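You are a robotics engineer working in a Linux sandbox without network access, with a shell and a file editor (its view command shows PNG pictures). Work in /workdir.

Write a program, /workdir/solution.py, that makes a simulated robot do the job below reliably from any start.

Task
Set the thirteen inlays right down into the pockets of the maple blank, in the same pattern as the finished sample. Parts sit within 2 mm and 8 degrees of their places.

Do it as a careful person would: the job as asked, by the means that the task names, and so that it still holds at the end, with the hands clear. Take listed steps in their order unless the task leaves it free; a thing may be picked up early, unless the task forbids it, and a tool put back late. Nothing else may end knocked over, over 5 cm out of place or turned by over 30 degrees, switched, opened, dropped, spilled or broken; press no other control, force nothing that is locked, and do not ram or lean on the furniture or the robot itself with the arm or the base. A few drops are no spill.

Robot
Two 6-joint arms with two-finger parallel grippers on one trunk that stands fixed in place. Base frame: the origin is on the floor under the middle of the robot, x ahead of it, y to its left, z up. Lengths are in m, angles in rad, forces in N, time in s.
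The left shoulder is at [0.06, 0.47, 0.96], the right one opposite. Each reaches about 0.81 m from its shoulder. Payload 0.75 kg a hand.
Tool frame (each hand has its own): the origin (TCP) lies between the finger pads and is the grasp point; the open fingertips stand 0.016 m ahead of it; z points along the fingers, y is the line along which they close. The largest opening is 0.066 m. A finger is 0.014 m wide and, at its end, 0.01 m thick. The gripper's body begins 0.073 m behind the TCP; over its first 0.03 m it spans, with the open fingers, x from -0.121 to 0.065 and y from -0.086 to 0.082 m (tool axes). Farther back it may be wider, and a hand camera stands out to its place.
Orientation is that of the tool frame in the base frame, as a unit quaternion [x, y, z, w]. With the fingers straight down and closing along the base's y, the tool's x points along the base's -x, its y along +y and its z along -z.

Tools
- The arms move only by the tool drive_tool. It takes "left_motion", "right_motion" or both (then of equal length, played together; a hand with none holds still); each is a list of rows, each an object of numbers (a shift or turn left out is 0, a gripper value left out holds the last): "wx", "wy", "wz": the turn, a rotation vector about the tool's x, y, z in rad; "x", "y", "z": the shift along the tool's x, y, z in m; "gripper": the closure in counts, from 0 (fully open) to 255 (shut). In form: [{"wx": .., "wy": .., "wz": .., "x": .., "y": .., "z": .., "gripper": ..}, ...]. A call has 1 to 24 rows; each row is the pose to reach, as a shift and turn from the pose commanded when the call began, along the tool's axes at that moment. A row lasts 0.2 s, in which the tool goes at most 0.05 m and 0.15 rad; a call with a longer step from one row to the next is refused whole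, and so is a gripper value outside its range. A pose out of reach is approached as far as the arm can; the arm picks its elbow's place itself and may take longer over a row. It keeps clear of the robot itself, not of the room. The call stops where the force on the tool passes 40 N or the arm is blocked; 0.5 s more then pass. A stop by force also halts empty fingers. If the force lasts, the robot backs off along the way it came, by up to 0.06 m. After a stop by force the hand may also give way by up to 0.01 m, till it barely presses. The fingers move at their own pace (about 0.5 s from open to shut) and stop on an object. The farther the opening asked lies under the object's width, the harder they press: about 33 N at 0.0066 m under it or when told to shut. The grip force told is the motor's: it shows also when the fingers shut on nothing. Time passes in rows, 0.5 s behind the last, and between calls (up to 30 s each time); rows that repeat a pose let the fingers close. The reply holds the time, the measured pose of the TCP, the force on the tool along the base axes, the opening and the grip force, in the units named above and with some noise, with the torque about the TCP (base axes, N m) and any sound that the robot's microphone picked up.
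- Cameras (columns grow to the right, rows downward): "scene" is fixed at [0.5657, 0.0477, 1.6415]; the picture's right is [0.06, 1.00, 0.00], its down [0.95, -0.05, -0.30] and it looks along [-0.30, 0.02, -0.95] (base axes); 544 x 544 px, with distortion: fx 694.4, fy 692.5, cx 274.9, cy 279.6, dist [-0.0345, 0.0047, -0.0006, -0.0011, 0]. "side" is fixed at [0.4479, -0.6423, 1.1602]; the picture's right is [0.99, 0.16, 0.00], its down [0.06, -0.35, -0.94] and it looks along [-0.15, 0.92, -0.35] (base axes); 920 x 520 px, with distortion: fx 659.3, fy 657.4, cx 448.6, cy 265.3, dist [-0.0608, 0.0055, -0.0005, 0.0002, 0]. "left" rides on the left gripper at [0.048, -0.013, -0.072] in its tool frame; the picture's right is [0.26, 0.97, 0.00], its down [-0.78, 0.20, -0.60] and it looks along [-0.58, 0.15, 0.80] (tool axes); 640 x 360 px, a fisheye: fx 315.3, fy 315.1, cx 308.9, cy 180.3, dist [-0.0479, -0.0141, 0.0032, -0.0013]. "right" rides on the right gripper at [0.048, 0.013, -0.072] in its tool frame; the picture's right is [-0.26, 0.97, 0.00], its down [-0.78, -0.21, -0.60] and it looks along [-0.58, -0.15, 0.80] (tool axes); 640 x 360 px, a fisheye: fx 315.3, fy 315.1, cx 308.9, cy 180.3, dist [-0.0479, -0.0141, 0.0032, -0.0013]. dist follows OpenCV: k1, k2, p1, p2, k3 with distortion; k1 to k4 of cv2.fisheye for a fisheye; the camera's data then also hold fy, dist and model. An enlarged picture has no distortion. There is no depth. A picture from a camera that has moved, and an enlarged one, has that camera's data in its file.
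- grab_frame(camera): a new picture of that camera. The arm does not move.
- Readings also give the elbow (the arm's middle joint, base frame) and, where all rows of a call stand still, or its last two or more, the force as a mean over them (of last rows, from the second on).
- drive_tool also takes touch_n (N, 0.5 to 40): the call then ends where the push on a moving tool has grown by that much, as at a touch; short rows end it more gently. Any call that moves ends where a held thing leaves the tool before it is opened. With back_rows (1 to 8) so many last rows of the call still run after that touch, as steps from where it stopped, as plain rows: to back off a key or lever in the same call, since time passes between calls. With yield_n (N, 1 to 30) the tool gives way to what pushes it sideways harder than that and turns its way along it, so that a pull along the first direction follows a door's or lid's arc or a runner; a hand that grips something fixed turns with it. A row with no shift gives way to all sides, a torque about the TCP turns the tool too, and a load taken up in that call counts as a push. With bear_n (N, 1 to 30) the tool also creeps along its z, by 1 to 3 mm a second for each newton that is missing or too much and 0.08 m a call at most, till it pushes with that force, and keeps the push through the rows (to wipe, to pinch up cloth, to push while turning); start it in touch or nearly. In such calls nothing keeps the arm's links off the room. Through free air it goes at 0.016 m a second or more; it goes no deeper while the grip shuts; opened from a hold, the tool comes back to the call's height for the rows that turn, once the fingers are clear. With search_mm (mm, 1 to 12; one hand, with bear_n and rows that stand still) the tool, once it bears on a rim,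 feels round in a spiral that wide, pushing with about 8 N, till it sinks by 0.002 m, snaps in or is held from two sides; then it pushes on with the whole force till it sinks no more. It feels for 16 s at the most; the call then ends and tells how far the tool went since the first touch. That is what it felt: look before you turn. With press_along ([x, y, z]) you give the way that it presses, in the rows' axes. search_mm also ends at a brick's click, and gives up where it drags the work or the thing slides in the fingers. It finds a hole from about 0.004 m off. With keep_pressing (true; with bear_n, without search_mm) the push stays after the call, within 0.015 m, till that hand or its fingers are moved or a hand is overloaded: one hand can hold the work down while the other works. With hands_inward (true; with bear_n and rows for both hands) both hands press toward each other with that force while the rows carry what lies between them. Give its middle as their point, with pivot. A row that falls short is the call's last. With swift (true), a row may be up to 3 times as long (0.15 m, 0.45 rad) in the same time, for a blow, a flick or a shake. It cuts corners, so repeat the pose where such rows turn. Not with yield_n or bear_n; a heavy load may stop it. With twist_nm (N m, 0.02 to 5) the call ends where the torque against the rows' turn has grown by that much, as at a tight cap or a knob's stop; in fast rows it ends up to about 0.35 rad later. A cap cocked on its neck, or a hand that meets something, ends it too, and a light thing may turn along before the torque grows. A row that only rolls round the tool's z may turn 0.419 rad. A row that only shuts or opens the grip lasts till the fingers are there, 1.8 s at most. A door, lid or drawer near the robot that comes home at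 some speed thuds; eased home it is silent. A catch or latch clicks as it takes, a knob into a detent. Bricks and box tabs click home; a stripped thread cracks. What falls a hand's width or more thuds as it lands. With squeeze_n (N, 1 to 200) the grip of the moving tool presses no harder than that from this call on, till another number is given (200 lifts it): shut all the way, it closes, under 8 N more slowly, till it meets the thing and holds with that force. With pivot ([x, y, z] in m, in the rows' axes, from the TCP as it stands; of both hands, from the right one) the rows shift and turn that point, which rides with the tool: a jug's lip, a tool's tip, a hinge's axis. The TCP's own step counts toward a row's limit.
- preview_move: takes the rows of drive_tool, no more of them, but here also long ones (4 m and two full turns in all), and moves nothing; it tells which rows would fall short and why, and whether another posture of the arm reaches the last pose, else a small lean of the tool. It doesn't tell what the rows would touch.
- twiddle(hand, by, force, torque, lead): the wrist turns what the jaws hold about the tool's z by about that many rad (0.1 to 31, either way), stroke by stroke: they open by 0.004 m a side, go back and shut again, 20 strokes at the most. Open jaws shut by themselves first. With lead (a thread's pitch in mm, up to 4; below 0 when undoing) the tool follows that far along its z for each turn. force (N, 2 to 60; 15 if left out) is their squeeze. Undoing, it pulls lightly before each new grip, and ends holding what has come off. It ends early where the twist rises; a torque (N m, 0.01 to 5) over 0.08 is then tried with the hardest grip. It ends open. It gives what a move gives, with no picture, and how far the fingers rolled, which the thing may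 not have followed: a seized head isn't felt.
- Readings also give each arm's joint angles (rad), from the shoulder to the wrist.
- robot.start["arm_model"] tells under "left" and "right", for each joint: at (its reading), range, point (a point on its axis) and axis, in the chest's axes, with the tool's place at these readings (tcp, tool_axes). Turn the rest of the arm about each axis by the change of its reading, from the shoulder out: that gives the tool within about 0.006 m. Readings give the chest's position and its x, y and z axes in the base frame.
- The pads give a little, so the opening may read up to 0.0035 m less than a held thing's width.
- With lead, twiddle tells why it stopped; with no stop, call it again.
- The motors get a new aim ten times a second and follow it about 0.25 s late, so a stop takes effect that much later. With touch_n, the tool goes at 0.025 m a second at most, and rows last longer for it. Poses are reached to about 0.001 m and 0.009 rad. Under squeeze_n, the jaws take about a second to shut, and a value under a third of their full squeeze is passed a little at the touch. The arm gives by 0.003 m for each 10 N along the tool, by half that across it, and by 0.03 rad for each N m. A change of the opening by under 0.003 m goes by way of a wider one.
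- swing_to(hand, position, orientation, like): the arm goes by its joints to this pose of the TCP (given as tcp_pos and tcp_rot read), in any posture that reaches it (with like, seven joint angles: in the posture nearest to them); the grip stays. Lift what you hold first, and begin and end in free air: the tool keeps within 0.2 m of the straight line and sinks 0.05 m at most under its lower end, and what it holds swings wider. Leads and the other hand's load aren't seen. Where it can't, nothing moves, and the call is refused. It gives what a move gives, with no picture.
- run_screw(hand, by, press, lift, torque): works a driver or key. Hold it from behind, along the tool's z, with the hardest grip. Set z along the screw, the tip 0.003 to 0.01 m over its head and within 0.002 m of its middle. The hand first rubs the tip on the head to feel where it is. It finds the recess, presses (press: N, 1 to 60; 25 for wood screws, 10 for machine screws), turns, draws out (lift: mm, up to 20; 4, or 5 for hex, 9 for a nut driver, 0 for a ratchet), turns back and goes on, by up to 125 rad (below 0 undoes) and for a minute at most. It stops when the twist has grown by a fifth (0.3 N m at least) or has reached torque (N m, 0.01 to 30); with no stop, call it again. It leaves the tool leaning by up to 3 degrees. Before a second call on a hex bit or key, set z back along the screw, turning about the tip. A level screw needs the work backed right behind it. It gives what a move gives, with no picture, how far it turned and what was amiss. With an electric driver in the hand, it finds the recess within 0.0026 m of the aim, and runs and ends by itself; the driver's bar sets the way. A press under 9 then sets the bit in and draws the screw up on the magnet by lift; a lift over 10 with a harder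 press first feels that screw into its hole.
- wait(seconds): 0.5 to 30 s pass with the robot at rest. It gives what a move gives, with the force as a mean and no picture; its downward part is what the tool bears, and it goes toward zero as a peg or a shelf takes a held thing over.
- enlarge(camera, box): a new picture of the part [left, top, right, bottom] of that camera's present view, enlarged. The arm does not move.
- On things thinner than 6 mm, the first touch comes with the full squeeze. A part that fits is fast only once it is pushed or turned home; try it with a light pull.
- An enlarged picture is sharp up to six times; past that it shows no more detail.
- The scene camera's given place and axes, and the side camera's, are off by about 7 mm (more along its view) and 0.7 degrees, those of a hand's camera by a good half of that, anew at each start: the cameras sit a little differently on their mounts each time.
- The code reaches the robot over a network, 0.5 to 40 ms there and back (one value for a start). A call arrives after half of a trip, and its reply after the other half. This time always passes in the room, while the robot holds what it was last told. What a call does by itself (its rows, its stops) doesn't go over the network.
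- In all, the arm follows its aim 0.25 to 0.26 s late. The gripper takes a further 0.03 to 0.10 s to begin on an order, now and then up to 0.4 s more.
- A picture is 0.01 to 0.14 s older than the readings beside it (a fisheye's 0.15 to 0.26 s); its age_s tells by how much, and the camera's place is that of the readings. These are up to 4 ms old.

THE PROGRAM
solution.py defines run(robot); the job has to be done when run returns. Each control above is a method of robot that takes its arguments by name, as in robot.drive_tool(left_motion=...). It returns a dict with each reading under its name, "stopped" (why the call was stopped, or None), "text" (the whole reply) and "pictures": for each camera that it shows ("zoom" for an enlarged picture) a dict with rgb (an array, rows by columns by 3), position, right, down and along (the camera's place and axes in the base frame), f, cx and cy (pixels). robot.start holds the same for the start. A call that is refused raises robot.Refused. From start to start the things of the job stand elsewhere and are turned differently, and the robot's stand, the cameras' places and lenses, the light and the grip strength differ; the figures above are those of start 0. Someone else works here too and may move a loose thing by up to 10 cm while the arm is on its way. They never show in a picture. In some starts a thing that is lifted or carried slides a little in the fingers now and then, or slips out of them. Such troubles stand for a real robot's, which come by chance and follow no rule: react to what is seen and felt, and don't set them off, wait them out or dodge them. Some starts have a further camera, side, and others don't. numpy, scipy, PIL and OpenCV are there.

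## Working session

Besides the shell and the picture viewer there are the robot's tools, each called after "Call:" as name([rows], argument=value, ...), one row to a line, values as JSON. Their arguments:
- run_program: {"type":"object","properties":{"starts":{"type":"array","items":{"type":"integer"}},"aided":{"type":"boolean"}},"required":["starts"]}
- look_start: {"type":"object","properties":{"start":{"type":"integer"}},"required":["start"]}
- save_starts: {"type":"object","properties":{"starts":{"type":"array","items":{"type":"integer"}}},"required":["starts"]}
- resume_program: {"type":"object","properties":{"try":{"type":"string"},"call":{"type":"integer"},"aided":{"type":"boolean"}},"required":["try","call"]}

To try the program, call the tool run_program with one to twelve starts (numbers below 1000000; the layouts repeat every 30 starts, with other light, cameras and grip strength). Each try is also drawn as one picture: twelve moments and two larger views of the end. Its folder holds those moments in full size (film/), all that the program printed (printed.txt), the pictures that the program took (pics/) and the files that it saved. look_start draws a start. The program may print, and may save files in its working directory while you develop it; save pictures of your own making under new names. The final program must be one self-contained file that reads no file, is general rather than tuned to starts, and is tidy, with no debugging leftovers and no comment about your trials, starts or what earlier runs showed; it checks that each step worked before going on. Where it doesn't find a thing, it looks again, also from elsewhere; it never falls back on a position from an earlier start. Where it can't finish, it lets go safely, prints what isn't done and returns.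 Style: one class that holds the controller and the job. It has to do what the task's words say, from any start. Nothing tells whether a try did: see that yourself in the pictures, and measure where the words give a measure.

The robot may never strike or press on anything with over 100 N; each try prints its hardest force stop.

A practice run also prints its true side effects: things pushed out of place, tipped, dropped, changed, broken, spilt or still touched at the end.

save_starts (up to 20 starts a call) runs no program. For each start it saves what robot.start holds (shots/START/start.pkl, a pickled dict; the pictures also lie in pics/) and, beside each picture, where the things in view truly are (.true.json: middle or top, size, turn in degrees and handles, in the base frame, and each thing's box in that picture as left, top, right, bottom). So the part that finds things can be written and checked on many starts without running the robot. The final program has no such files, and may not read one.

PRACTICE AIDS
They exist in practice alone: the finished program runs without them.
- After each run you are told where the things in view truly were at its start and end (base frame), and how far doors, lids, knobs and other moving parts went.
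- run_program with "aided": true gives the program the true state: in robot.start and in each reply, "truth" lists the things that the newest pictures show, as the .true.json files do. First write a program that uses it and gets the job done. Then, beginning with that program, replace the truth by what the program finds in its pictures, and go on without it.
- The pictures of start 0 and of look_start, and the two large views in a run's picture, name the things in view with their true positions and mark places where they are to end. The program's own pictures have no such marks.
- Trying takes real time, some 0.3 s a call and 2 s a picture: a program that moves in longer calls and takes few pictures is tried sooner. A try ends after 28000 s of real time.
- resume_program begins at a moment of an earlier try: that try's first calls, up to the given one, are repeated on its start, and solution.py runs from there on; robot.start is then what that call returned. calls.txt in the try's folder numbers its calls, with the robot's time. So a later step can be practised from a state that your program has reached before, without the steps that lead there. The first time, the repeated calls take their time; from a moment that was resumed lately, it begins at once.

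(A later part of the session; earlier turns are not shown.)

```bash
cd /workdir; ls; wc -c src/*.py; cat src/e_plan.py
```

```text
bcand.py
bench.py
blist.py
bview.py
cal1.pkl
cands.log
cands.pkl
cands.py
cands2.pkl
col.pkl
dev.py
drops.py
dry.py
dry2.py
dry3.py
ds.pkl
ds.py
ed.py
exp
hard.py
ins.py
judge.pkl
kin.py
layouts.pkl
lg.sh
mc.py
mk.sh
mont.py
picks.py
pics
runs
shots
solution.py
src
src_old
src_old2
src_old3
start0
t1.py
t10.py
t11.py
t12.py
t13.py
t14.py
t15.py
t16.py
t17.py
t18.py
t19.py
t2.py
t20.py
t21.py
t22.py
t23.py
t24.py
t25.py
t26.py
t27.py
t28.py
t29.py
t3.py
t30.py
t31.py
t32.py
t33.py
t34.py
t35.py
t36.py
t37.py
t4.py
t5.py
t6.py
t7.py
t8.py
t9.py
tune.py
tune2.py
tune3.py
tune4.py
tune5.py
v.py
  7298 src/a_geom.py
  2566 src/b_things.py
 23273 src/c_vision.py
  5509 src/d_arm.py
  9178 src/e_plan.py
 61203 src/m_job.py
109027 total
# ---------------------------------------------------------------- room for the hand

MAP_CORNER, MAP_SIZE, MAP_MARGINS = np.array([0.0, -0.7]), (1000, 1400), (1, 3, 6)
BODY_BOXES = [((-30, 38), (-88, 88), (-135, -87)), ((-123, -26), (-28, 28), (-175, -100)),
              ((34, 67), (-28, 28), (-125, -80)), ((-42, 44), (-42, 42), (-260, -135))]
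BODY_POINTS = np.array([(x, y, z) for xs, ys, zs in BODY_BOXES for z in zs
                        for x in np.linspace(*xs, 6) for y in np.linspace(*ys, 2 + (ys[1] - ys[0]) // 14)]) * MM
PAD_POINTS = np.array([(across * PAD_HALF_WIDTH, out * PAD_THICKNESS, -back * MM) for back in (0, 3, 6, 10, 14)
                       for across in (-1, -0.5, 0, 0.5, 1) for out in (0, 0.5, 1) if not back or abs(across) == 1])
SHANK_POINTS = np.array([(3.8 + across * min(5 + 0.34 * back, 28), out, -back) for back in (18, 24, 32, 42, 54, 70, 87)
                         for across in (-1, -0.5, 0, 0.5, 1) for out in (0, min(2 + 0.45 * back, 30))]) * MM


def on_both_fingers(points, opening):
    points = points + [0, opening / 2, 0]
    return np.vstack([points, points * [1, -1, 1]])


def hand_points(opening):
    return np.vstack([BODY_POINTS, on_both_fingers(np.vstack([PAD_POINTS, SHANK_POINTS]), opening)])


def height_maps(things):
    """Maps of how high things, each given by its corners, stand on the table: one for each margin round them."""
    maps = np.full((len(MAP_MARGINS), *MAP_SIZE), TABLE, np.float32)
    for corners in sorted(things, key=lambda corners: corners[:, 2].max()):
        hull = cv2.convexHull(np.round((corners[:, :2] - MAP_CORNER) / MM)[:, ::-1].astype(np.int32))
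        for heights, margin in zip(maps, MAP_MARGINS):
            cv2.fillConvexPoly(heights, hull, corners[:, 2].max())
            cv2.polylines(heights, [hull], True, corners[:, 2].max(), 2 * margin - 1)
    return maps


def intrusion(maps, hands, points):
    """How deep, at most, the points of a hand lie in each map, for each of the hand's poses."""
    places = points @ np.swapaxes(hands[:, :3, :3], 1, 2) + hands[:, None, :3, 3]
    cells = np.clip(np.round((places[..., :2] - MAP_CORNER) / MM).astype(int), 0, np.array(MAP_SIZE) - 1)
    return (maps[:, cells[..., 0], cells[..., 1]] - places[..., 2]).max(-1)


def crowding(maps, hands, width, opening):
    """A cost for how closely the hand, open or shut on that width, comes to things; infinite if it strikes them."""
    points = np.vstack([hand_points(opening), on_both_fingers(PAD_POINTS, width)])
    tight, near, wide = np.maximum(intrusion(maps, hands, points), 0) / MM
    return np.where(tight < 2.5, 1.5 * tight + 0.3 * np.minimum(near, 4) + 0.1 * np.minimum(wide, 4), np.inf)


def box(outline, at, top):
    return np.c_[carry(at, np.c_[outline, np.zeros(len(outline))])[:, :2], np.full(len(outline), top)]


# ---------------------------------------------------------------- grasps

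# The ways to pinch each shape from the side: the hand's heading in degrees, and a cost for pinching corners.
PINCHES = {'dot': [(0, 0)],
           'bar': [(0, 0), (90, 0.3)],
           'diamond': [(57.3, 0), (-57.3, 0), (0, 4), (90, 3)],
           'lozenge': [(90, 0), (39.3, 0.2), (-39.3, 0.2), (0, 4)],
           'arrow': [(90, 0), (-90, 0), (0, 1.2), (180, 1.2)]}
SPINS = {shape: np.array([about('z', 2 * np.pi * k / count) for k in range(count)])
         for shape, count in (('dot', 24), ('bar', 2), ('diamond', 2), ('lozenge', 2), ('arrow', 1))}
SYMMETRIES = {shape: np.concatenate([spins, spins @ about('y', np.pi)]) for shape, spins in SPINS.items()}
TOPPLING = {shape: np.arctan2((outline * side_normals(outline)).sum(1).min(), THICKNESS / 2)
            for shape, outline in OUTLINES.items()}


def grasps_for(shape):
    """Poses of the hand in the inlay's frame, each with the width that it grips and a cost.

    The first kind leaves the part free that goes into the pocket. The second keeps the pads off the floor both
    when the inlay lies on its side and when it stands. The third holds it by its top and bottom. A hand that has
    to roll does so about its pivot, which keeps a finger from rising off the arrow's point.
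    """
    rows, middle = [], shift(0, -3 * MM * (shape == 'arrow'), 0)
    for heading, cost in PINCHES[shape]:
        frame = (middle if abs(heading) == 90 else pose()) @ about('z', heading * DEG)
        along, across = ((OUTLINES[shape] - frame[:2, 3]) @ frame[:2, :2]).T
        width, pointed = np.ptp(across).round(4), shape == 'arrow' and abs(heading) != 90
        depths = ((3.5 * MM, 0, 0.1),) if pointed else ((1 * MM, 0, 0.1), (1 * MM, 1.5 * MM, 0.5))
        for lean in np.arange(-90, 91, 6) * DEG:
            way, rise, run = np.sign(lean), PAD_HALF_WIDTH * abs(np.sin(lean)), PAD_HALF_WIDTH * np.cos(lean)
            if abs(lean) < 62 * DEG:
                rows.append((frame @ leaning([way * rise, 0, rise + 0.3 * MM], 0, lean), width, cost))
            for depth, back, extra in depths if abs(lean) > 28 * DEG else ():
                tip = [way * min(depth, (way * along).max() - 1.3 * MM - run), 0, max(-1 * MM, rise - 5.2 * MM)]
                rows.append((frame @ leaning(tip, 0, lean) @ shift(0, 0, -back), width, cost + extra))
    rows += [(middle @ about('z', way) @ about('x', np.pi / 2), THICKNESS, 0.5)
             for way in np.arange(1 if shape == 'dot' else 24) * 15 * DEG]
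    hands, widths, costs = map(np.array, zip(*rows))
    points = np.linalg.inv(hands)[:, 1] @ [0, 13 * MM, 0, 1] * (shape == 'arrow')
    return Record(hands=hands, widths=widths, costs=costs, pivots=np.array([shift(0, y, 0) for y in points]))


GRASPS = {shape: grasps_for(shape) for shape in OUTLINES}


def laid(shape, at, floor):
    """An inlay's pose, raised or lowered so that it touches a floor of this height."""
    return shift(0, 0, floor - lowest(shape, at)) @ at


def foot(at):
    """The middle of the lower face of an inlay that stands about upright."""
    return at[:3, 3] - THICKNESS / 2 * np.sign(at[2, 2]) * at[:3, 2]


def slant(hands):
    """The angle between the fingers and straight down."""
    return np.arccos(np.clip(-hands[..., 2, 2], -1, 1))


def tipped(shape, poses, axes, angle):
    """An inlay's poses, each turned about its axis, with the lowest point kept at its height."""
    out = poses.copy()
    out[..., :3, :3] = Rotation.from_rotvec(axes * angle).as_matrix() @ poses[..., :3, :3]
    out[..., 2, 3] += lowest(shape, poses) - lowest(shape, out)
    return out


def backed_off(hand, distance):
    """A hand pose moved back along the way by which the fingers come over a thing: upward, along their pads."""
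    return shift(distance * unit(UP - hand[:3, 1] * hand[2, 1])) @ hand


def unlike(shape, a, b):
    """The angle between two attitudes of an inlay, its symmetries aside."""
    traces = np.trace((inverse(a) @ b @ SYMMETRIES[shape])[:, :3, :3], axis1=1, axis2=2)
    return np.arccos(np.clip((traces.max() - 1) / 2, -1, 1))


def apart(one, other):
    return np.linalg.norm(one.pose[:3, 3] - other.pose[:3, 3])


def kind_of(inlay):
    return inlay.colour, inlay.shape


def name(inlay):
    return ' '.join(kind_of(inlay))


def alike(one, other):
    return kind_of(one) == kind_of(other) and apart(one, other) < 12 * MM


# ---------------------------------------------------------------- the way into a pocket

def hooks_for(shape):
    """The ways to enter with one corner first: the tilt that dips it, and the direction into the pocket's corner."""
    outline = OUTLINES[shape]
    if shape == 'dot':
        ways = [(way, 1.2 * way) for way in ring(1, 12)]
    else:
        sides = np.stack([np.roll(outline, 1, 0) - outline, np.roll(outline, -1, 0) - outline], 1)
        ways = zip(unit(-np.linalg.inv(sides).sum(-1)), grown(outline, 1.0) - outline)
    return [Record(tilt=angle * np.r_[-down[1], down[0], 0], down=np.r_[down, 0], pull=np.r_[pull, 0], cost=cost)
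            for down, pull in ways for angle, cost in ((13 * DEG, 0), (8 * DEG, 1))]


HOOKS = {shape: hooks_for(shape) for shape in OUTLINES}


def in_pocket(shape, tilt, aside=np.zeros(3), height=0.0):
    """An inlay's pose in the frame of its seat: tilted, shifted aside, and this high over the pocket's floor."""
    return laid(shape, shift(aside - 5 * MM * UP) @ turn(tilt) @ shift(5 * MM * UP), height - THICKNESS / 2)


def way_in(shape, hook, last_tilt, aim, rows=np.arange(23)):
    """The poses, in the frame of its seat, through which an inlay is led into its pocket.

    It comes down tilted, dips one corner into the pocket, draws that against the walls and is righted there.
    Meanwhile it is led off by aim, because the soft arm slides outward when it bears on something.
    """
    shares = np.interp(rows, [1, 7, 19], [1.5, 1.2, 0])
    pulls = np.interp(rows, [7, 12, 18, 21], [-1.2, 2.5, 2.5, 0]) * MM
    leads = np.interp(rows, [5, 7, 18, 21], [0, 1, 1, 0])
    heights = np.interp(rows, [1, 5, 7, 12, 19], [12, 5, 1.5, 1.5, -2]) * MM
    return np.array([in_pocket(shape, last_tilt + share * (hook.tilt - last_tilt), pull * hook.pull + lead * aim, height)
                     for share, pull, lead, height in zip(shares, pulls, leads, heights)])
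```

```bash
cd /workdir; cat src/b_things.py; cat t12.py; cat mc.py
```

```text
# ---------------------------------------------------------------- the things of the job

TABLE, BOARD_HEIGHT, BLANK_HEIGHT, SAMPLE_HEIGHT = 0.740, 0.747, 0.788, 0.808
THICKNESS = 13 * MM
OUTLINES = {
    'dot': ring(6 * MM),
    'bar': rectangle(11 * MM, 4 * MM),
    'diamond': np.array([[9, 0], [0, 14], [-9, 0], [0, -14]]) * MM,
    'lozenge': np.array([[11, -7], [11, 7], [0, 16], [-11, 7], [-11, -7], [0, -16]]) * MM,
    'arrow': np.array([[7, -13], [7, 3], [0, 13], [-7, 3], [-7, -13]]) * MM,
}
SOLIDS = {shape: prism(outline, -THICKNESS / 2, THICKNESS / 2, 0.4 * MM) if shape == 'dot' else
          prism(grown(outline, -0.1 * MM), -THICKNESS / 2, THICKNESS / 2, 0.85 * MM) for shape, outline in OUTLINES.items()}
HALF_ROW = [('dot', 29), ('bar', 46), ('diamond', 71), ('bar', 96), ('dot', 113), ('arrow', 139)]
POCKETS = ([(shape, shift(0, -y * MM, 0) @ about('z', np.pi)) for shape, y in HALF_ROW[::-1]]
           + [('lozenge', pose())] + [(shape, shift(0, y * MM, 0)) for shape, y in HALF_ROW])
POCKET_PLAY = 0.3 * MM
POCKET_DEPTH = 5 * MM
BLANK_TOP = rectangle(19 * MM, 165 * MM)
POCKET_EDGES = [placed(flat_edges(grown(OUTLINES[shape], POCKET_PLAY), 1, 0.03 * MM), at) for shape, at in POCKETS]
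BLANK_EDGES = flat_edges(BLANK_TOP, 0, 0.1 * MM, 2 * MM)
BASE_EDGES = placed(flat_edges(rectangle(26.3 * MM, 186 * MM), 0, 0.4 * MM, 2 * MM), shift(0, 0, -38 * MM))
BLANK_EDGES.rim[:], BASE_EDGES.rim[:] = False, False
BLANK_BODY = prism(rectangle(19 * MM, 186 * MM), -38 * MM, 0, step=1.0)
BLANK_BASE = prism(rectangle(27 * MM, 186 * MM), TABLE - BLANK_HEIGHT, -38 * MM, step=1.0)
SEATS = [at @ shift(0, 0, THICKNESS / 2 - POCKET_DEPTH) for _, at in POCKETS]
SAMPLE_BODY = prism(rectangle(24 * MM, 170 * MM), TABLE - SAMPLE_HEIGHT, 0, step=1.0)
BOARD_OUTLINE = rectangle(41 * MM, 180 * MM)
# What else is on the bench (a tray, a vice with a cue, things at the back): spans in x and y from the blank, and top.
NEIGHBOURS = [prism(rectangle(np.ptp(xs) / 2, np.ptp(ys) / 2) + np.mean([xs, ys], 1), TABLE - BLANK_HEIGHT,
                    top - BLANK_HEIGHT, step=1.0)
              for xs, ys, top in (((-0.17, -0.01), (0.255, 0.56), 0.752), ((-0.17, -0.01), (0.268, 0.56), 0.8),
                                  ((0.003, 0.075), (0.213, 0.56), 0.775), ((0.015, 0.075), (0.25, 0.56), 0.85),
                                  ((0.19, 0.39), (0, 0.6), 0.95))]


def lowest(shape, poses):
    """The height of an inlay's lowest point."""
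    solid = SOLIDS[shape]
    return (poses[..., 2, :3] @ solid.corners.T).min(-1) + poses[..., 2, 3] - solid.radius


# offline planning over the layouts (flat and lying inlays from truth)
from dev import *
L=pickle.load(open('layouts.pkl','rb'))
def job(i):
    class R: start=pickle.load(open(f'/workdir/shots/{i}/start.pkl','rb'))
    j=InlaySetter(R); p=as_picture(R.start['pictures']['scene'])
    sc,B=match_row(p,contrast(p,8),shift(.55,0,.788),(.2,.25),np.arange(-10,11)*DEG)
    j.assume_blank(B); j.bench=j.blank; j.colours='red black teal purple black red teal red black purple teal black red'.split()
    j.find_board(p); j.sample=j.blank@shift(.1,0,.02)
    for t in L[i]:
        if not t['name'].endswith(' inlay'): continue
        c,sh=t['name'].split()[:2]; T=shift(t['centre'])@about('z',(t['yaw']+90)*DEG)
        if t['tilt']>70:
            n=np.r_[side_normals(OUTLINES[sh])[1 if sh=='bar' else 0],0]; T=T@turn(np.cross(n,-UP)*np.pi/2); T=laid(sh,T,TABLE if t['centre'][2]<.7505 else BOARD_HEIGHT)
        elif t['tilt']>5: T=T@turn(np.r_[ring(1,7)[i%7],0]*t['tilt']*DEG)
        j.loose.append(Record(colour=c,shape=sh,pose=T,resting=not 5<t['tilt']<70,support=1.,tilt=t['tilt']))
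    return j
if __name__=='__main__':
  for i in map(int,sys.argv[1:]):
    j=job(i); out=[]; t0=time.time(); j.order_pockets(); out.append('ord %.0fs'%(time.time()-t0))
    while j.open_pockets():
        task=j.next_task()
        if np.isinf(task.plan.cost):
            for x in j.loose:
                free={s:Record(costs=np.zeros(len(GRASPS[x.shape].costs)),goals=[None]*999,poses=np.zeros((999,4,4))) for s in SIDES}
                puts=[min(j.deliveries(j.room(),a,x.shape,GRASPS[x.shape],j.seat_goals(k)).costs.min() for a in j.arms.values()) for k in j.candidates(kind_of(x))[1]]
                out.append(f"\n   STUCK {x.shape} {x.tilt} rel {carry(inverse(j.blank),x.pose[:3,3])*1000} abs {x.pose[:2,3]} pick {j.best_pick(j.room(x),x.shape,x.pose,free).cost:.1f} puts {np.array(puts)}")
            break
        k,inl,pl=task.pocket,task.inlay,task.plan; o=f"{inl.shape[:2]}{k}{'' if inl.tilt==0 else '/%d'%inl.tilt}:{pl.cost:.1f}"
        n=0
        while pl.goal.pocket is None and n<4:
            inl.pose=pl.goal.at; inl.resting=True; pl=j.plan(inl,k); o+='>'; n+=1
        (out if pl.cost>2.2 or n>1 or float(o.split(':')[1].strip('>'))>4 else []).append(o+f"{pl.arm.side[0]}{slant(pl.end@pl.grasp)/DEG:.0f}t{np.degrees(np.arccos(abs(pl.end[2,2]))):.0f}"); j.forget(inl); j.done.add(k)
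    print(i,'%.3f %.0fs'%(j.blank[0,3],time.time()-t0),' '.join(out),flush=True)
from t12 import *
from multiprocessing import Pool
def state(shape,lying,x,y,yaw,j):
    T=shift(carry(j.blank,[x,y,0])[:2],0)@about('z',yaw+j.state[26])
    if lying:
        n=np.r_[side_normals(OUTLINES[shape])[1 if shape=='bar' else 0],0]; T=T@turn(np.cross(n,-UP)*np.pi/2)
    return laid(shape,T,j.floor_at(np.r_[T[:2,3],0.75]))
def one(a):
    i,shape,lying=a; j=job(i); j.loose=[]; maps=j.room(); rng=np.random.default_rng(1); out=[]
    free={s:Record(costs=np.zeros(len(GRASPS[shape].costs)),goals=[None]*999,poses=np.zeros((999,4,4))) for s in SIDES}
    for gapx in (0,5,12,20,-1,-2):
        res=[]
        for _ in range(16):
            y,yaw=rng.uniform(-.15,.15),rng.uniform(0,2*np.pi); T=state(shape,lying,-0.04,y,yaw,j); P=carry(inverse(j.blank)@T,SOLIDS[shape].corners)
            dx=-0.0275-gapx*MM-P[:,0].max() if gapx>=0 else 0.0275+(0.003 if gapx==-1 else 0.02)-P[:,0].min()
            T=state(shape,lying,-0.04+dx,y,yaw,j); res.append(j.best_pick(maps,shape,T,free).cost)
        res=np.array(res); out.append('%2d/%2d'%(np.isinf(res).sum(),(res>6).sum()))
    return '%d %.3f %-8s %d  '%(i,j.blank[0,3],shape,lying)+'  '.join(out)
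if __name__=='__main__':
    print('inf/>6 of 16 at gap 0 5 12 20 | behind 3, 20')
    with Pool(2) as P: print('\n'.join(P.map(one,[(int(i),s,l) for i in sys.argv[1:] for s in OUTLINES for l in (0,1)])))
```

```bash
cd /workdir; sed -n 1,420p src/m_job.py
```

```text
# ---------------------------------------------------------------- the job

ZERO_SD = np.array([1.0, 0.3, 0.5, 2.2, 2.2, 2.0]) * DEG    # how far the joints' readings may be off
FLEX_SD = np.r_[np.full(3, 0.7 * MM), np.full(3, 0.4 * DEG)]  # what else is off, and changes with the posture
SQUEEZE, PAD_GIVE = 25, 1.1 * MM
SLIDE = 0.4                                                 # how far the tips slide outward for each length pressed in
MOST_TRIES, MOST_FAILURES, MOST_SETBACKS, MOST_SEARCHES, MOST_MISHAPS = 7, 7, 6, 8, 70
OUT_OF_TURN = 10                                            # the cost of filling a pocket before its turn
HEADINGS, LEANS = (grid.ravel() for grid in np.meshgrid(np.arange(-8, 9) * 15 * DEG, np.arange(-2, 9) * 7 * DEG))


class Mishap(Exception):
    """A step did not work out."""


class InlaySetter:
    """Controls both arms and sets the inlays.

    A Kalman filter holds the errors of both arms (joint zeros and flex) and the place of the blank; each picture
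    of the blank from a hand's camera improves them.
    """

    def __init__(self, robot):
        self.robot = robot
        self.arms = {side: Record(side=side, zeros=slice(12 * k, 12 * k + 6), flex=slice(12 * k + 6, 12 * k + 12),
                                  joints=None, command=None, direction=np.zeros(6), doubt=5.0, parked=False, held=None,
                                  mount=CAMERA_MOUNTS[side], lens=robot.start['pictures'][side])
                     for k, side in enumerate(SIDES)}
        self.state = np.zeros(27)
        self.variance = np.diag(np.r_[ZERO_SD, FLEX_SD, ZERO_SD, FLEX_SD, 0, 0, 0] ** 2)
        self.bench = self.board = self.sample = self.scene_fix = None
        self.casts = {camera: np.zeros(2) for camera in (*SIDES, 'scene')}
        self.colours, self.earlier = [None] * len(POCKETS), []
        self.loose, self.setbacks, self.done, self.reviewed = [], [], set(), set()
        self.failures, self.searches, self.troubled = np.zeros(len(POCKETS)), 0, False
        self.take_readings(robot.start)

    # ------------------------------------------------------------ where things are

    def call(self, control, **arguments):
        try:
            return getattr(self.robot, control)(**arguments)
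        except self.robot.Refused as refusal:
            raise Mishap(f'{control} was refused: {refusal}') from refusal

    def take_readings(self, reply):
        for side, arm in self.arms.items():
            joints = np.array(reply[side + '_joint angles'])[[0, 1, 3, 4, 5, 6]] * JOINT_SIGNS[side]
            if arm.joints is not None:
                kept = np.exp(-np.abs(joints - arm.joints).max() / 0.3)
                self.state[arm.flex] *= kept
                self.variance[arm.flex] *= kept
                self.variance[:, arm.flex] *= kept
                self.variance[arm.flex, arm.flex] += np.diag(FLEX_SD ** 2) * (1 - kept ** 2)
            arm.joints, arm.opening = joints, reply[side + '_opening']

    def hand(self, arm):
        """Where the hand truly is, as far as that is known."""
        return moved(hand_at(arm.side, arm.joints + self.state[arm.zeros]), self.state[arm.flex])

    def posture(self, arm, hand):
        """The joint readings at which the hand truly has this pose."""
        return joints_for(arm.side, moved(hand, -self.state[arm.flex])) - self.state[arm.zeros]

    def effort(self, arm, hands):
        return strain(joints_for(arm.side, hands) - self.state[arm.zeros])

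    @property
    def blank(self):
        return shift(self.state[24:26], BLANK_HEIGHT) @ about('z', self.state[26])

    def doubt_blank(self, place_sd, turn_sd):
        self.variance[24:, 24:] += np.diag([place_sd, place_sd, turn_sd]) ** 2

    def assume_blank(self, at):
        self.state[24:] = twist(at)[[0, 1, 5]]
        self.doubt_blank(15 * MM, 1.5 * DEG)

    def seat(self, pocket):
        return self.blank @ SEATS[pocket]

    def fixtures(self):
        """What stands on the bench, as pairs of a solid and its pose."""
        if self.bench is None:
            return []
        return ([(solid, self.bench) for solid in NEIGHBOURS] + [(BLANK_BODY, self.blank), (BLANK_BASE, self.blank)]
                + [(SAMPLE_BODY, self.sample)] * (self.sample is not None))

    def room(self, without=None, filled=None):
        """Height maps of all that the hand has to keep clear of: first the robot's stand, then what is on the bench."""
        things = [box(rectangle(0.1, 0.7), shift(0.1, 0, 0), 0.845)]
        if self.bench is None:
            return height_maps(things + [box(rectangle(0.4, 0.6), shift(0.6, 0, 0), 0.85)])
        things += [carry(at, solid.corners) for solid, at in self.fixtures()]
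        if self.board is not None:
            things.append(box(BOARD_OUTLINE, self.board, BOARD_HEIGHT - 1 * MM))
        things += [carry(self.seat(k), SOLIDS[POCKETS[k][0]].corners) for k in (self.done if filled is None else filled)]
        things += [carry(inlay.pose, SOLIDS[inlay.shape].corners) for inlay in self.loose if inlay is not without]
        return height_maps(things)

    def floor_at(self, place):
        """The height of what a loose inlay at this place lies on."""
        if (np.abs(carry(inverse(self.blank), place)[:2]) < [20 * MM, 186 * MM]).all():
            return BLANK_HEIGHT
        if self.board is not None and (np.abs(carry(inverse(self.board), place)[:2]) < BOARD_OUTLINE.max(0)).all():
            return BOARD_HEIGHT
        return TABLE

    # ------------------------------------------------------------ moving

    def send(self, arm, commands, opening=None, **options):
        """Drives the arm through joint commands, in as many rows and calls as that needs."""
        rows = [arm.command]
        for command in commands:
            step = gap(hand_at(arm.side, rows[-1]) @ TCP, hand_at(arm.side, command) @ TCP)
            count = 1 + int(max(np.linalg.norm(step[:3]) / 0.04, np.linalg.norm(step[3:]) / 0.125))
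            rows += list(np.linspace(rows[-1], command, count + 1)[1:])
        grip = {} if opening is None else {'gripper': float(np.clip(255 * (1 - opening / WIDEST), 0, 255))}
        for first in range(1, len(rows), 24):
            batch, origin = rows[first:first + 24], inverse(hand_at(arm.side, arm.command) @ TCP)
            motion = [dict(zip(('x', 'y', 'z', 'wx', 'wy', 'wz'),
                               twist(origin @ hand_at(arm.side, row) @ TCP).tolist()), **grip) for row in batch]
            reply = self.call('drive_tool', **{arm.side + '_motion': motion}, **options)
            self.take_readings(reply)
            arm.command = batch[-1]
            if reply['stopped']:
                arm.command, arm.doubt = arm.joints, 5.0
                raise Mishap(f"the {arm.side} arm stopped: {reply['stopped']}")

    def follow(self, arm, path, free=True, **options):
        """Leads the joints along a path, commanding them ahead by their sag and friction.

        Rows are relative, so what the joints miss in free air is put down to the command that the next rows start from.
        """
        commands, last = [], arm.joints
        arm.doubt += 0.1 + 8 * np.abs(path[-1] - last).max()
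        for joints in path:
            arm.direction = np.where(np.abs(joints - last) > 0.0007, np.sign(joints - last), arm.direction)
            commands.append(joints - SAG + arm.direction * STICTION)
            last = joints
        self.send(arm, commands, **options)
        if free:
            arm.doubt /= 1 + arm.doubt
            arm.command = arm.command + arm.doubt * (arm.joints - last)

    def line(self, arm, end, step=8 * MM):
        start = self.hand(arm)
        span = gap(start, end)
        count = 1 + int(max(np.linalg.norm(span[:3]) / step, np.linalg.norm(span[3:]) / (6 * step)))
        return [self.posture(arm, between(start, end, (k + 1) / count)) for k in range(count)]

    def run_up(self, arm, hand):
        """Postures that bring each joint to this pose from the same side every time, as on the way down."""
        joints, above = self.posture(arm, hand), self.posture(arm, backed_off(hand, 3 * MM))
        behind = above - 0.003 * np.sign(joints - above + 0.0003)
        return [behind, behind, behind, joints, joints]

    def settle(self, arm, hand, across, height=np.inf):
        """Brings the hand to a pose nearby, several times if need be, till it is within these bounds of it."""
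        for _ in range(5):
            miss = gap(hand, self.hand(arm))
            if np.linalg.norm(miss[:2]) < across and abs(miss[2]) < min(height, 2 * across) and np.abs(miss[3:]).max() < 1.2 * DEG:
                break
            self.follow(arm, self.line(arm, backed_off(hand, 3 * MM))[:-1] + self.run_up(arm, hand))

    def withdraw(self, arm, distance, **options):
        self.follow(arm, self.line(arm, backed_off(self.hand(arm), distance), 4 * MM), **options)

    def travel(self, arm, hand, **options):
        """Takes the hand to a pose, in a bow over whatever lies between; the other arm makes way first."""
        for other in self.arms.values():
            if other is not arm:
                self.park(other)
        arm.parked = False
        start, end = arm.joints, self.posture(arm, hand)
        a, b = hand_at(arm.side, start)[:3, 3], hand_at(arm.side, end)[:3, 3]
        count = 1 + int(max(np.linalg.norm(b - a) / 0.035, np.abs(end - start)[3:].sum() / 0.16))
        top, maps = max(a[2], b[2], 0.83 * (count > 3)), self.room()
        points = hand_points(max(arm.opening, options.get('opening') or 0))
        if arm.held:
            points = np.vstack([points, carry(arm.held.at, SOLIDS[arm.held.shape].corners)])
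        for _ in range(3):
            path = [joints_to(arm.side, start + (end - start) * share, np.r_[(a + (b - a) * share)[:2], top])
                    for share in np.arange(count + 1) / count]
            hands = np.array([hand_at(arm.side, joints + self.state[arm.zeros]) for joints in path])
            lack = intrusion(maps, hands, points).max() + (28 * MM if count > 3 else 8 * MM)
            if lack < 1 * MM:
                break
            top += lack
        self.follow(arm, path[:1] + path + self.run_up(arm, hand), **options)

    def park(self, arm):
        """Takes the arm up and back, out of the other arm's way and out of the scene camera's view."""
        if arm.parked:
            return
        hand = self.hand(arm)
        if hand[2, 3] < 0.9:
            self.follow(arm, [joints_to(arm.side, arm.joints, np.r_[hand[:2, 3], 0.93])] * 2)
        joints = joints_for(arm.side, leaning([0.25, 0.85 * SHOULDERS[arm.side][1], 1.0], 0, 0))
        tool = hand_at(arm.side, joints) @ TCP
        self.take_readings(self.call('swing_to', hand=arm.side, position=tool[:3, 3].tolist(),
                                     orientation=Rotation.from_matrix(tool[:3, :3]).as_quat().tolist(),
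                                     like=np.insert(joints * JOINT_SIGNS[arm.side], 2, 0).tolist()))
        arm.command, arm.direction, arm.doubt, arm.parked = joints, np.zeros(6), 5.0, True

    def park_both(self):
        for arm in self.arms.values():
            self.park(arm)

    def set_fingers(self, arm, opening, **options):
        self.send(arm, [arm.command], opening=opening, **options)

    def widest_opening(self, maps, hand, width, choices):
        """The widest of these openings beyond the width that brings the fingers no nearer to anything."""
        depths = [max(intrusion(maps, hand[None], hand_points(width + extra))[1, 0], 0) for extra in choices]
        return width + max(extra for extra, depth in zip(choices, depths) if depth < depths[0] + 0.5 * MM)

    # ------------------------------------------------------------ looking

    def look(self, arm, target, width):
        """An enlarged picture, by the hand's camera, of about this width round a point."""
        hand, lens = self.hand(arm), arm.lens
        seen = carry(inverse(hand @ arm.mount), target)
        angle = np.arctan2(np.hypot(*seen[:2]), seen[2])
        middle = [lens['cx'], lens['cy']] + lens['f'] * angle * (1 + lens['dist'][0] * angle ** 2) * unit(seen[:2])
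        size = np.array(lens['rgb'].shape[1::-1])
        half = int(np.clip(lens['f'] * np.arctan2(width / 2, np.linalg.norm(seen)), 54, size.min() / 2))
        middle = np.clip(middle, half, size - half).astype(int)
        reply = self.call('enlarge', camera=arm.side, box=np.r_[middle - half, middle + half].tolist())
        picture = as_picture(reply['pictures']['zoom'])
        picture.at, picture.cast = hand @ arm.mount, self.casts[arm.side]
        block(picture, fingers(hand, arm.held.width + 0.2 * MM if arm.held else arm.opening))
        return picture

    def view(self, target, distance, width, arms=None, heading=None, lean=10 * DEG):
        """Takes a hand's camera to where it sees a point past the fingers, and returns the arm and the picture."""
        maps, options = self.room(), []
        for arm in arms or self.arms.values():
            ahead = shift(-arm.mount[:3, 3] - distance * unit([-0.3, -arm.mount[1, 3] / 0.1, 1]))
            hands = np.array([leaning(target, *angles) @ ahead for angles in zip(HEADINGS, LEANS)])
            costs = self.effort(arm, hands) + 2 * (LEANS - lean) ** 2 + 0.2 * arm.parked
            costs += 0.05 * HEADINGS ** 2 if heading is None else 0.5 * (1 - np.cos(HEADINGS - heading))
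            for spot in np.c_[ring(10 * MM, 6), np.full(6, -4 * MM)] + target:
                costs += 0.6 * hidden((hands @ arm.mount)[:, :3, 3], spot, self.fixtures())
            depths = intrusion(maps, hands, hand_points(40 * MM))[-1]
            costs += np.where(depths < -10 * MM, 0, np.inf)
            options.append((costs.min(), arm, hands[costs.argmin()]))
        cost, arm, hand = min(options, key=lambda option: option[0])
        if np.isinf(cost):
            if distance > 0.3:
                raise Mishap('no hand can look there')
            return self.view(target, distance + 0.025, width, arms, heading, lean)
        self.travel(arm, hand, opening=None if arm.held else 40 * MM)
        return arm, self.look(arm, target, width)

    def overview(self):
        """A picture of the bench by the scene camera, put together from enlargements."""
        self.park_both()
        whole, side, shots = as_picture(self.robot.start['pictures']['scene']), 190, []
        region = pixels(whole, box(rectangle(0.21, 0.28), self.bench @ shift(-0.01, 0, 0), TABLE)).astype(np.float32)
        size = np.array(whole.rgb.shape[1::-1])
        low, high = np.clip(region.min(0), 0, size - side), np.clip(region.max(0), side, size) - side
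        counts = 1 + np.ceil(np.maximum(high - low, 0) / (side - 6)).astype(int)
        for corner in itertools.product(*(np.linspace(*ends).astype(int) for ends in zip(low, high, counts))):
            tile = (rectangle(side / 2, side / 2) + corner + side / 2).astype(np.float32)
            if cv2.intersectConvexConvex(region, tile)[0] > 0:
                reply = self.call('enlarge', camera='scene', box=np.r_[corner, np.add(corner, side)].tolist())
                shots.append(reply['pictures']['zoom'])
        picture = stitched(shots)
        if self.scene_fix is None:
            score, at = match_row(picture, contrast(picture, 25), self.blank, (0.03, 0.03), np.arange(-8, 9) * 0.3 * DEG)
            if score > 0.4:
                self.scene_fix, self.casts['scene'] = self.blank @ inverse(at), colour_cast([picture], at, MAPLE_FROM_ABOVE)
        if self.scene_fix is not None:
            picture.at, picture.cast = self.scene_fix @ picture.at, self.casts['scene']
            self.find_sample(picture)
            self.follow_blank(picture)
        self.find_board(picture)
        return picture

    def follow_blank(self, picture):
        """Notices in an overview whether the blank has been moved, and where to."""
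        free = picture.free
        block(picture, [] if self.sample is None else [(SAMPLE_BODY, self.sample)])
        image, picture.free, picture.bodies = contrast(picture, 25), free, []
        here = match_row(picture, image, self.blank, (4 * MM, 4 * MM), np.arange(-2, 3) * 0.5 * DEG)
        anywhere = match_row(picture, image, self.bench, (0.16, 0.16), np.arange(-45, 46) * DEG)
        if anywhere[0] > max(0.35, here[0] + 0.08):
            self.assume_blank(anywhere[1])

    def sweep(self, targets):
        """Pictures of the bench: first by the scene camera, then by the hands, from over each of these points."""
        yield self.overview()
        for target in targets():
            yield self.view(target, 0.22, 0.3)[1]

    def find_own_fingertips(self, arm):
        """Measures where the hand's camera sits, from the outline of the open fingers."""
        given, edges = inverse(CAMERA_MOUNTS[arm.side]), finger_edges(arm.opening)
        picture = self.look(arm, carry(self.hand(arm), [0, 0, -0.01]), 0.12)
        guess = slide(picture, [shift(0, 0, z * MM) @ given for z in (0, -4, 4, -8, 8)], lambda _: edges, 14 * MM,
                      0.6 * MM)
        fit = fit_pose(picture, guess, lambda _: edges, spread(8 * MM, 0.1 * DEG), [2 * MM, 1 * MM, 0.5 * MM], given)
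        if fit.support > 0.6:
            arm.mount = inverse(fit.at)
        return fit.support > 0.6

    def fit_blank(self, arm, picture, pocket, reach=4 * MM, guess=None):
        """Fits the blank round a pocket and learns from that; returns whether it was found."""
        near = shift(POCKETS[pocket][1][:3, 3])
        expected = inverse(picture.at) @ self.blank @ near
        start = expected if guess is None else inverse(picture.at) @ guess @ near
        eye = carry(near, inverse(start)[:3, 3])
        parts = [BLANK_EDGES, some(BASE_EDGES, ~hidden(BASE_EDGES.points, eye, [(BLANK_BODY, pose())], 0.7 * MM))]
        for k, (shape, _) in enumerate(POCKETS):
            edges = placed(visible_edges(SOLIDS[shape], carry(inverse(SEATS[k]), eye)), SEATS[k])
            edges.blur += 0.15 * MM
            parts.append(some(edges, edges.points[:, 2] > 0.5 * MM) if k in self.done else POCKET_EDGES[k])
        model = joined(parts)
        model = some(model, ~hidden(model.points, eye, [(SOLIDS[POCKETS[k][0]], SEATS[k]) for k in self.done], -0.4 * MM))
        model = placed(model, inverse(near))
        bodies = [(solid, inverse(picture.at) @ at) for solid, at in picture.bodies]

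        def edges_for(at):
            return some(model, ~hidden(carry(at, model.points), np.zeros(3), bodies, 0.7 * MM))

        def fitted(share):
            first = slide(picture, [shift(unit(start[:3, 3]) * reach * share) @ start], edges_for, reach, 0.6 * MM)
            return fit_pose(picture, first, edges_for, spread(reach, 6 * reach),
                            [0.6 * reach, 2 * MM, 1 * MM, 0.5 * MM], start)

        fit = fitted(0)
        if fit.count < 200 or fit.support < 0.8:
            fit = max([fit, *map(fitted, (-0.5, 0.5, -1, 1))], key=lambda other: other.evidence)
        if fit.support < 0.5 or fit.count < 12:
            return False
        self.learn(arm, self.blank @ near, twist(inverse(expected) @ fit.at), fit.information)
        picture.at = self.hand(arm) @ arm.mount
        picture.bodies = [(solid, picture.at @ at) for solid, at in bodies]
        return True

    def learn(self, arm, spot, surprise, information):
        """Updates the filter: a spot of the blank was seen off its expected pose by surprise, in its own axes."""
        hand, joint_rates = chain(arm.side, arm.joints + self.state[arm.zeros])
        lever, rates = np.eye(6), np.zeros((6, 27))
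        lever[:3, 3:] = np.cross(np.eye(3), spot[:3, 3] - hand[:3, 3]).T
        rates[:, arm.zeros], rates[:, arm.flex] = -lever @ joint_rates, -lever
        rates[:, 24:] = np.c_[np.eye(6)[:, :2], np.r_[np.cross(UP, spot[:3, 3] - self.blank[:3, 3]), UP]]
        rates = np.kron(np.eye(2), spot[:3, :3].T) @ rates
        noise = np.linalg.inv(information + spread(0.05, 0.5)) + np.linalg.inv(spread(0.25 * MM, 0.2 * DEG))
        if surprise @ np.linalg.solve(rates @ self.variance @ rates.T + noise, surprise) > 25:
            self.doubt_blank(np.linalg.norm(surprise[:2]), abs(surprise[5]))
        gain = self.variance @ rates.T @ np.linalg.inv(rates @ self.variance @ rates.T + noise)
        self.state += gain @ surprise
        self.variance -= gain @ rates @ self.variance

    def sight_blank(self, arm, pocket, search, turn_range):
        """Looks for the blank from well above a pocket, and learns from it; returns whether it was found."""
        _, picture = self.view(carry(self.blank, POCKETS[pocket][1][:3, 3]), 0.2, 0.3, [arm], heading=0)
        score, at = match_row(picture, contrast(picture, 25), self.blank, (search, search),
                              np.arange(-turn_range, turn_range, 0.7 * DEG))
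        return score > 0.2 and self.fit_blank(arm, picture, pocket, 8 * MM, at)

    def find_blank(self):
        """Finds the blank anywhere on the bench, by the fixed cameras or else by the hands."""
        self.park_both()
        middle, turns = shift(0.55, 0, BLANK_HEIGHT), np.arange(-30, 31) * DEG
        for camera in ('scene', 'side', 'left', 'right'):
            if camera in SIDES:
                picture = self.view(carry(middle, [0, 0.2 * SHOULDERS[camera][1], 0]), 0.3, 0.6, [self.arms[camera]])[1]
            elif camera in self.robot.start['pictures']:
                picture = as_picture(self.call('grab_frame', camera=camera)['pictures'][camera])
            else:
                continue
            size = 11 * MM * picture.f / np.linalg.norm(picture.at[:3, 3] - middle[:3, 3])
            score, at = match_row(picture, contrast(picture, size), middle, (0.2, 0.25), turns)
            if score > 0.45:
                self.bench = at if self.bench is None else self.bench
                return self.assume_blank(at)
        raise Mishap('the blank is not in sight')

    def calibrate(self, arm):
        """Measures the arm's errors on the blank, from afar and then closely in several postures."""
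        outer = len(POCKETS) - 2 if arm.side == 'left' else 1
        inner, inward = (outer + 6) // 2, -np.sign(SHOULDERS[arm.side][1])
        for place in ([0.4, -0.14 * inward, 0.93], [0.45, -0.1 * inward, 0.9], [0.36, -0.2 * inward, 0.96]):
            self.travel(arm, leaning(place, 0, 0.3), opening=WIDEST)
            if self.find_own_fingertips(arm):
                break
        if not any(self.sight_blank(arm, pocket, 0.05, 8 * DEG) for pocket in (inner, outer, 6)):
            raise Mishap(f'the {arm.side} hand does not see the blank')
        pictures = []
        for pocket, heading, lean in ((inner, 0.7, 0.2), (outer, 1.7, 0), (outer, -0.6, 0.1), (inner, 0.4, 0.7)):
            _, picture = self.view(carry(self.blank, POCKETS[pocket][1][:3, 3]), 0.135, 0.13, [arm], heading * inward, lean)
            if self.fit_blank(arm, picture, pocket, 12 * MM):
                pictures.append(picture)
        self.casts[arm.side] = colour_cast(pictures, self.blank, MAPLE)

    def find_sample(self, picture):
        """Finds the sample as a row of coloured patches behind the blank; returns whether the picture shows it."""
        image = (1 - 2 * np.max([paint(picture, colour, 0.8) for colour in COLOURS], 0)) * picture.free
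        places = [] if self.sample is None else [(self.sample, (0.015, 0.015), np.arange(-3, 4))]
        places.append((shift(0.11, 0, SAMPLE_HEIGHT - BLANK_HEIGHT) @ self.blank, (0.065, 0.12), np.arange(-25, 26)))
        for frame, search, turns in places:
            score, at = match_row(picture, image, frame, search, turns * DEG)
            if score > 0.25:
                self.sample = at
                return True
        return False

    def read_sample(self, picture):
        """Reads the colours of those inlays of the sample that the picture shows."""
        if not self.find_sample(picture):
            return
        tints = [paint(picture, colour, 0.8) for colour in COLOURS]
        for k, (_, pocket) in enumerate(POCKETS):
            spots = pixels(picture, carry(self.sample @ pocket, np.c_[ring(1.5 * MM, 8), np.zeros(8)]))
            if inside(picture, spots).all() and sample(picture.free.astype(np.float32), spots).min() > 0.9:
                shares = np.array([sample(tint, spots).mean() for tint in tints])
                if shares.max() > 0.7 and shares.sum() - shares.max() < 0.3:
```

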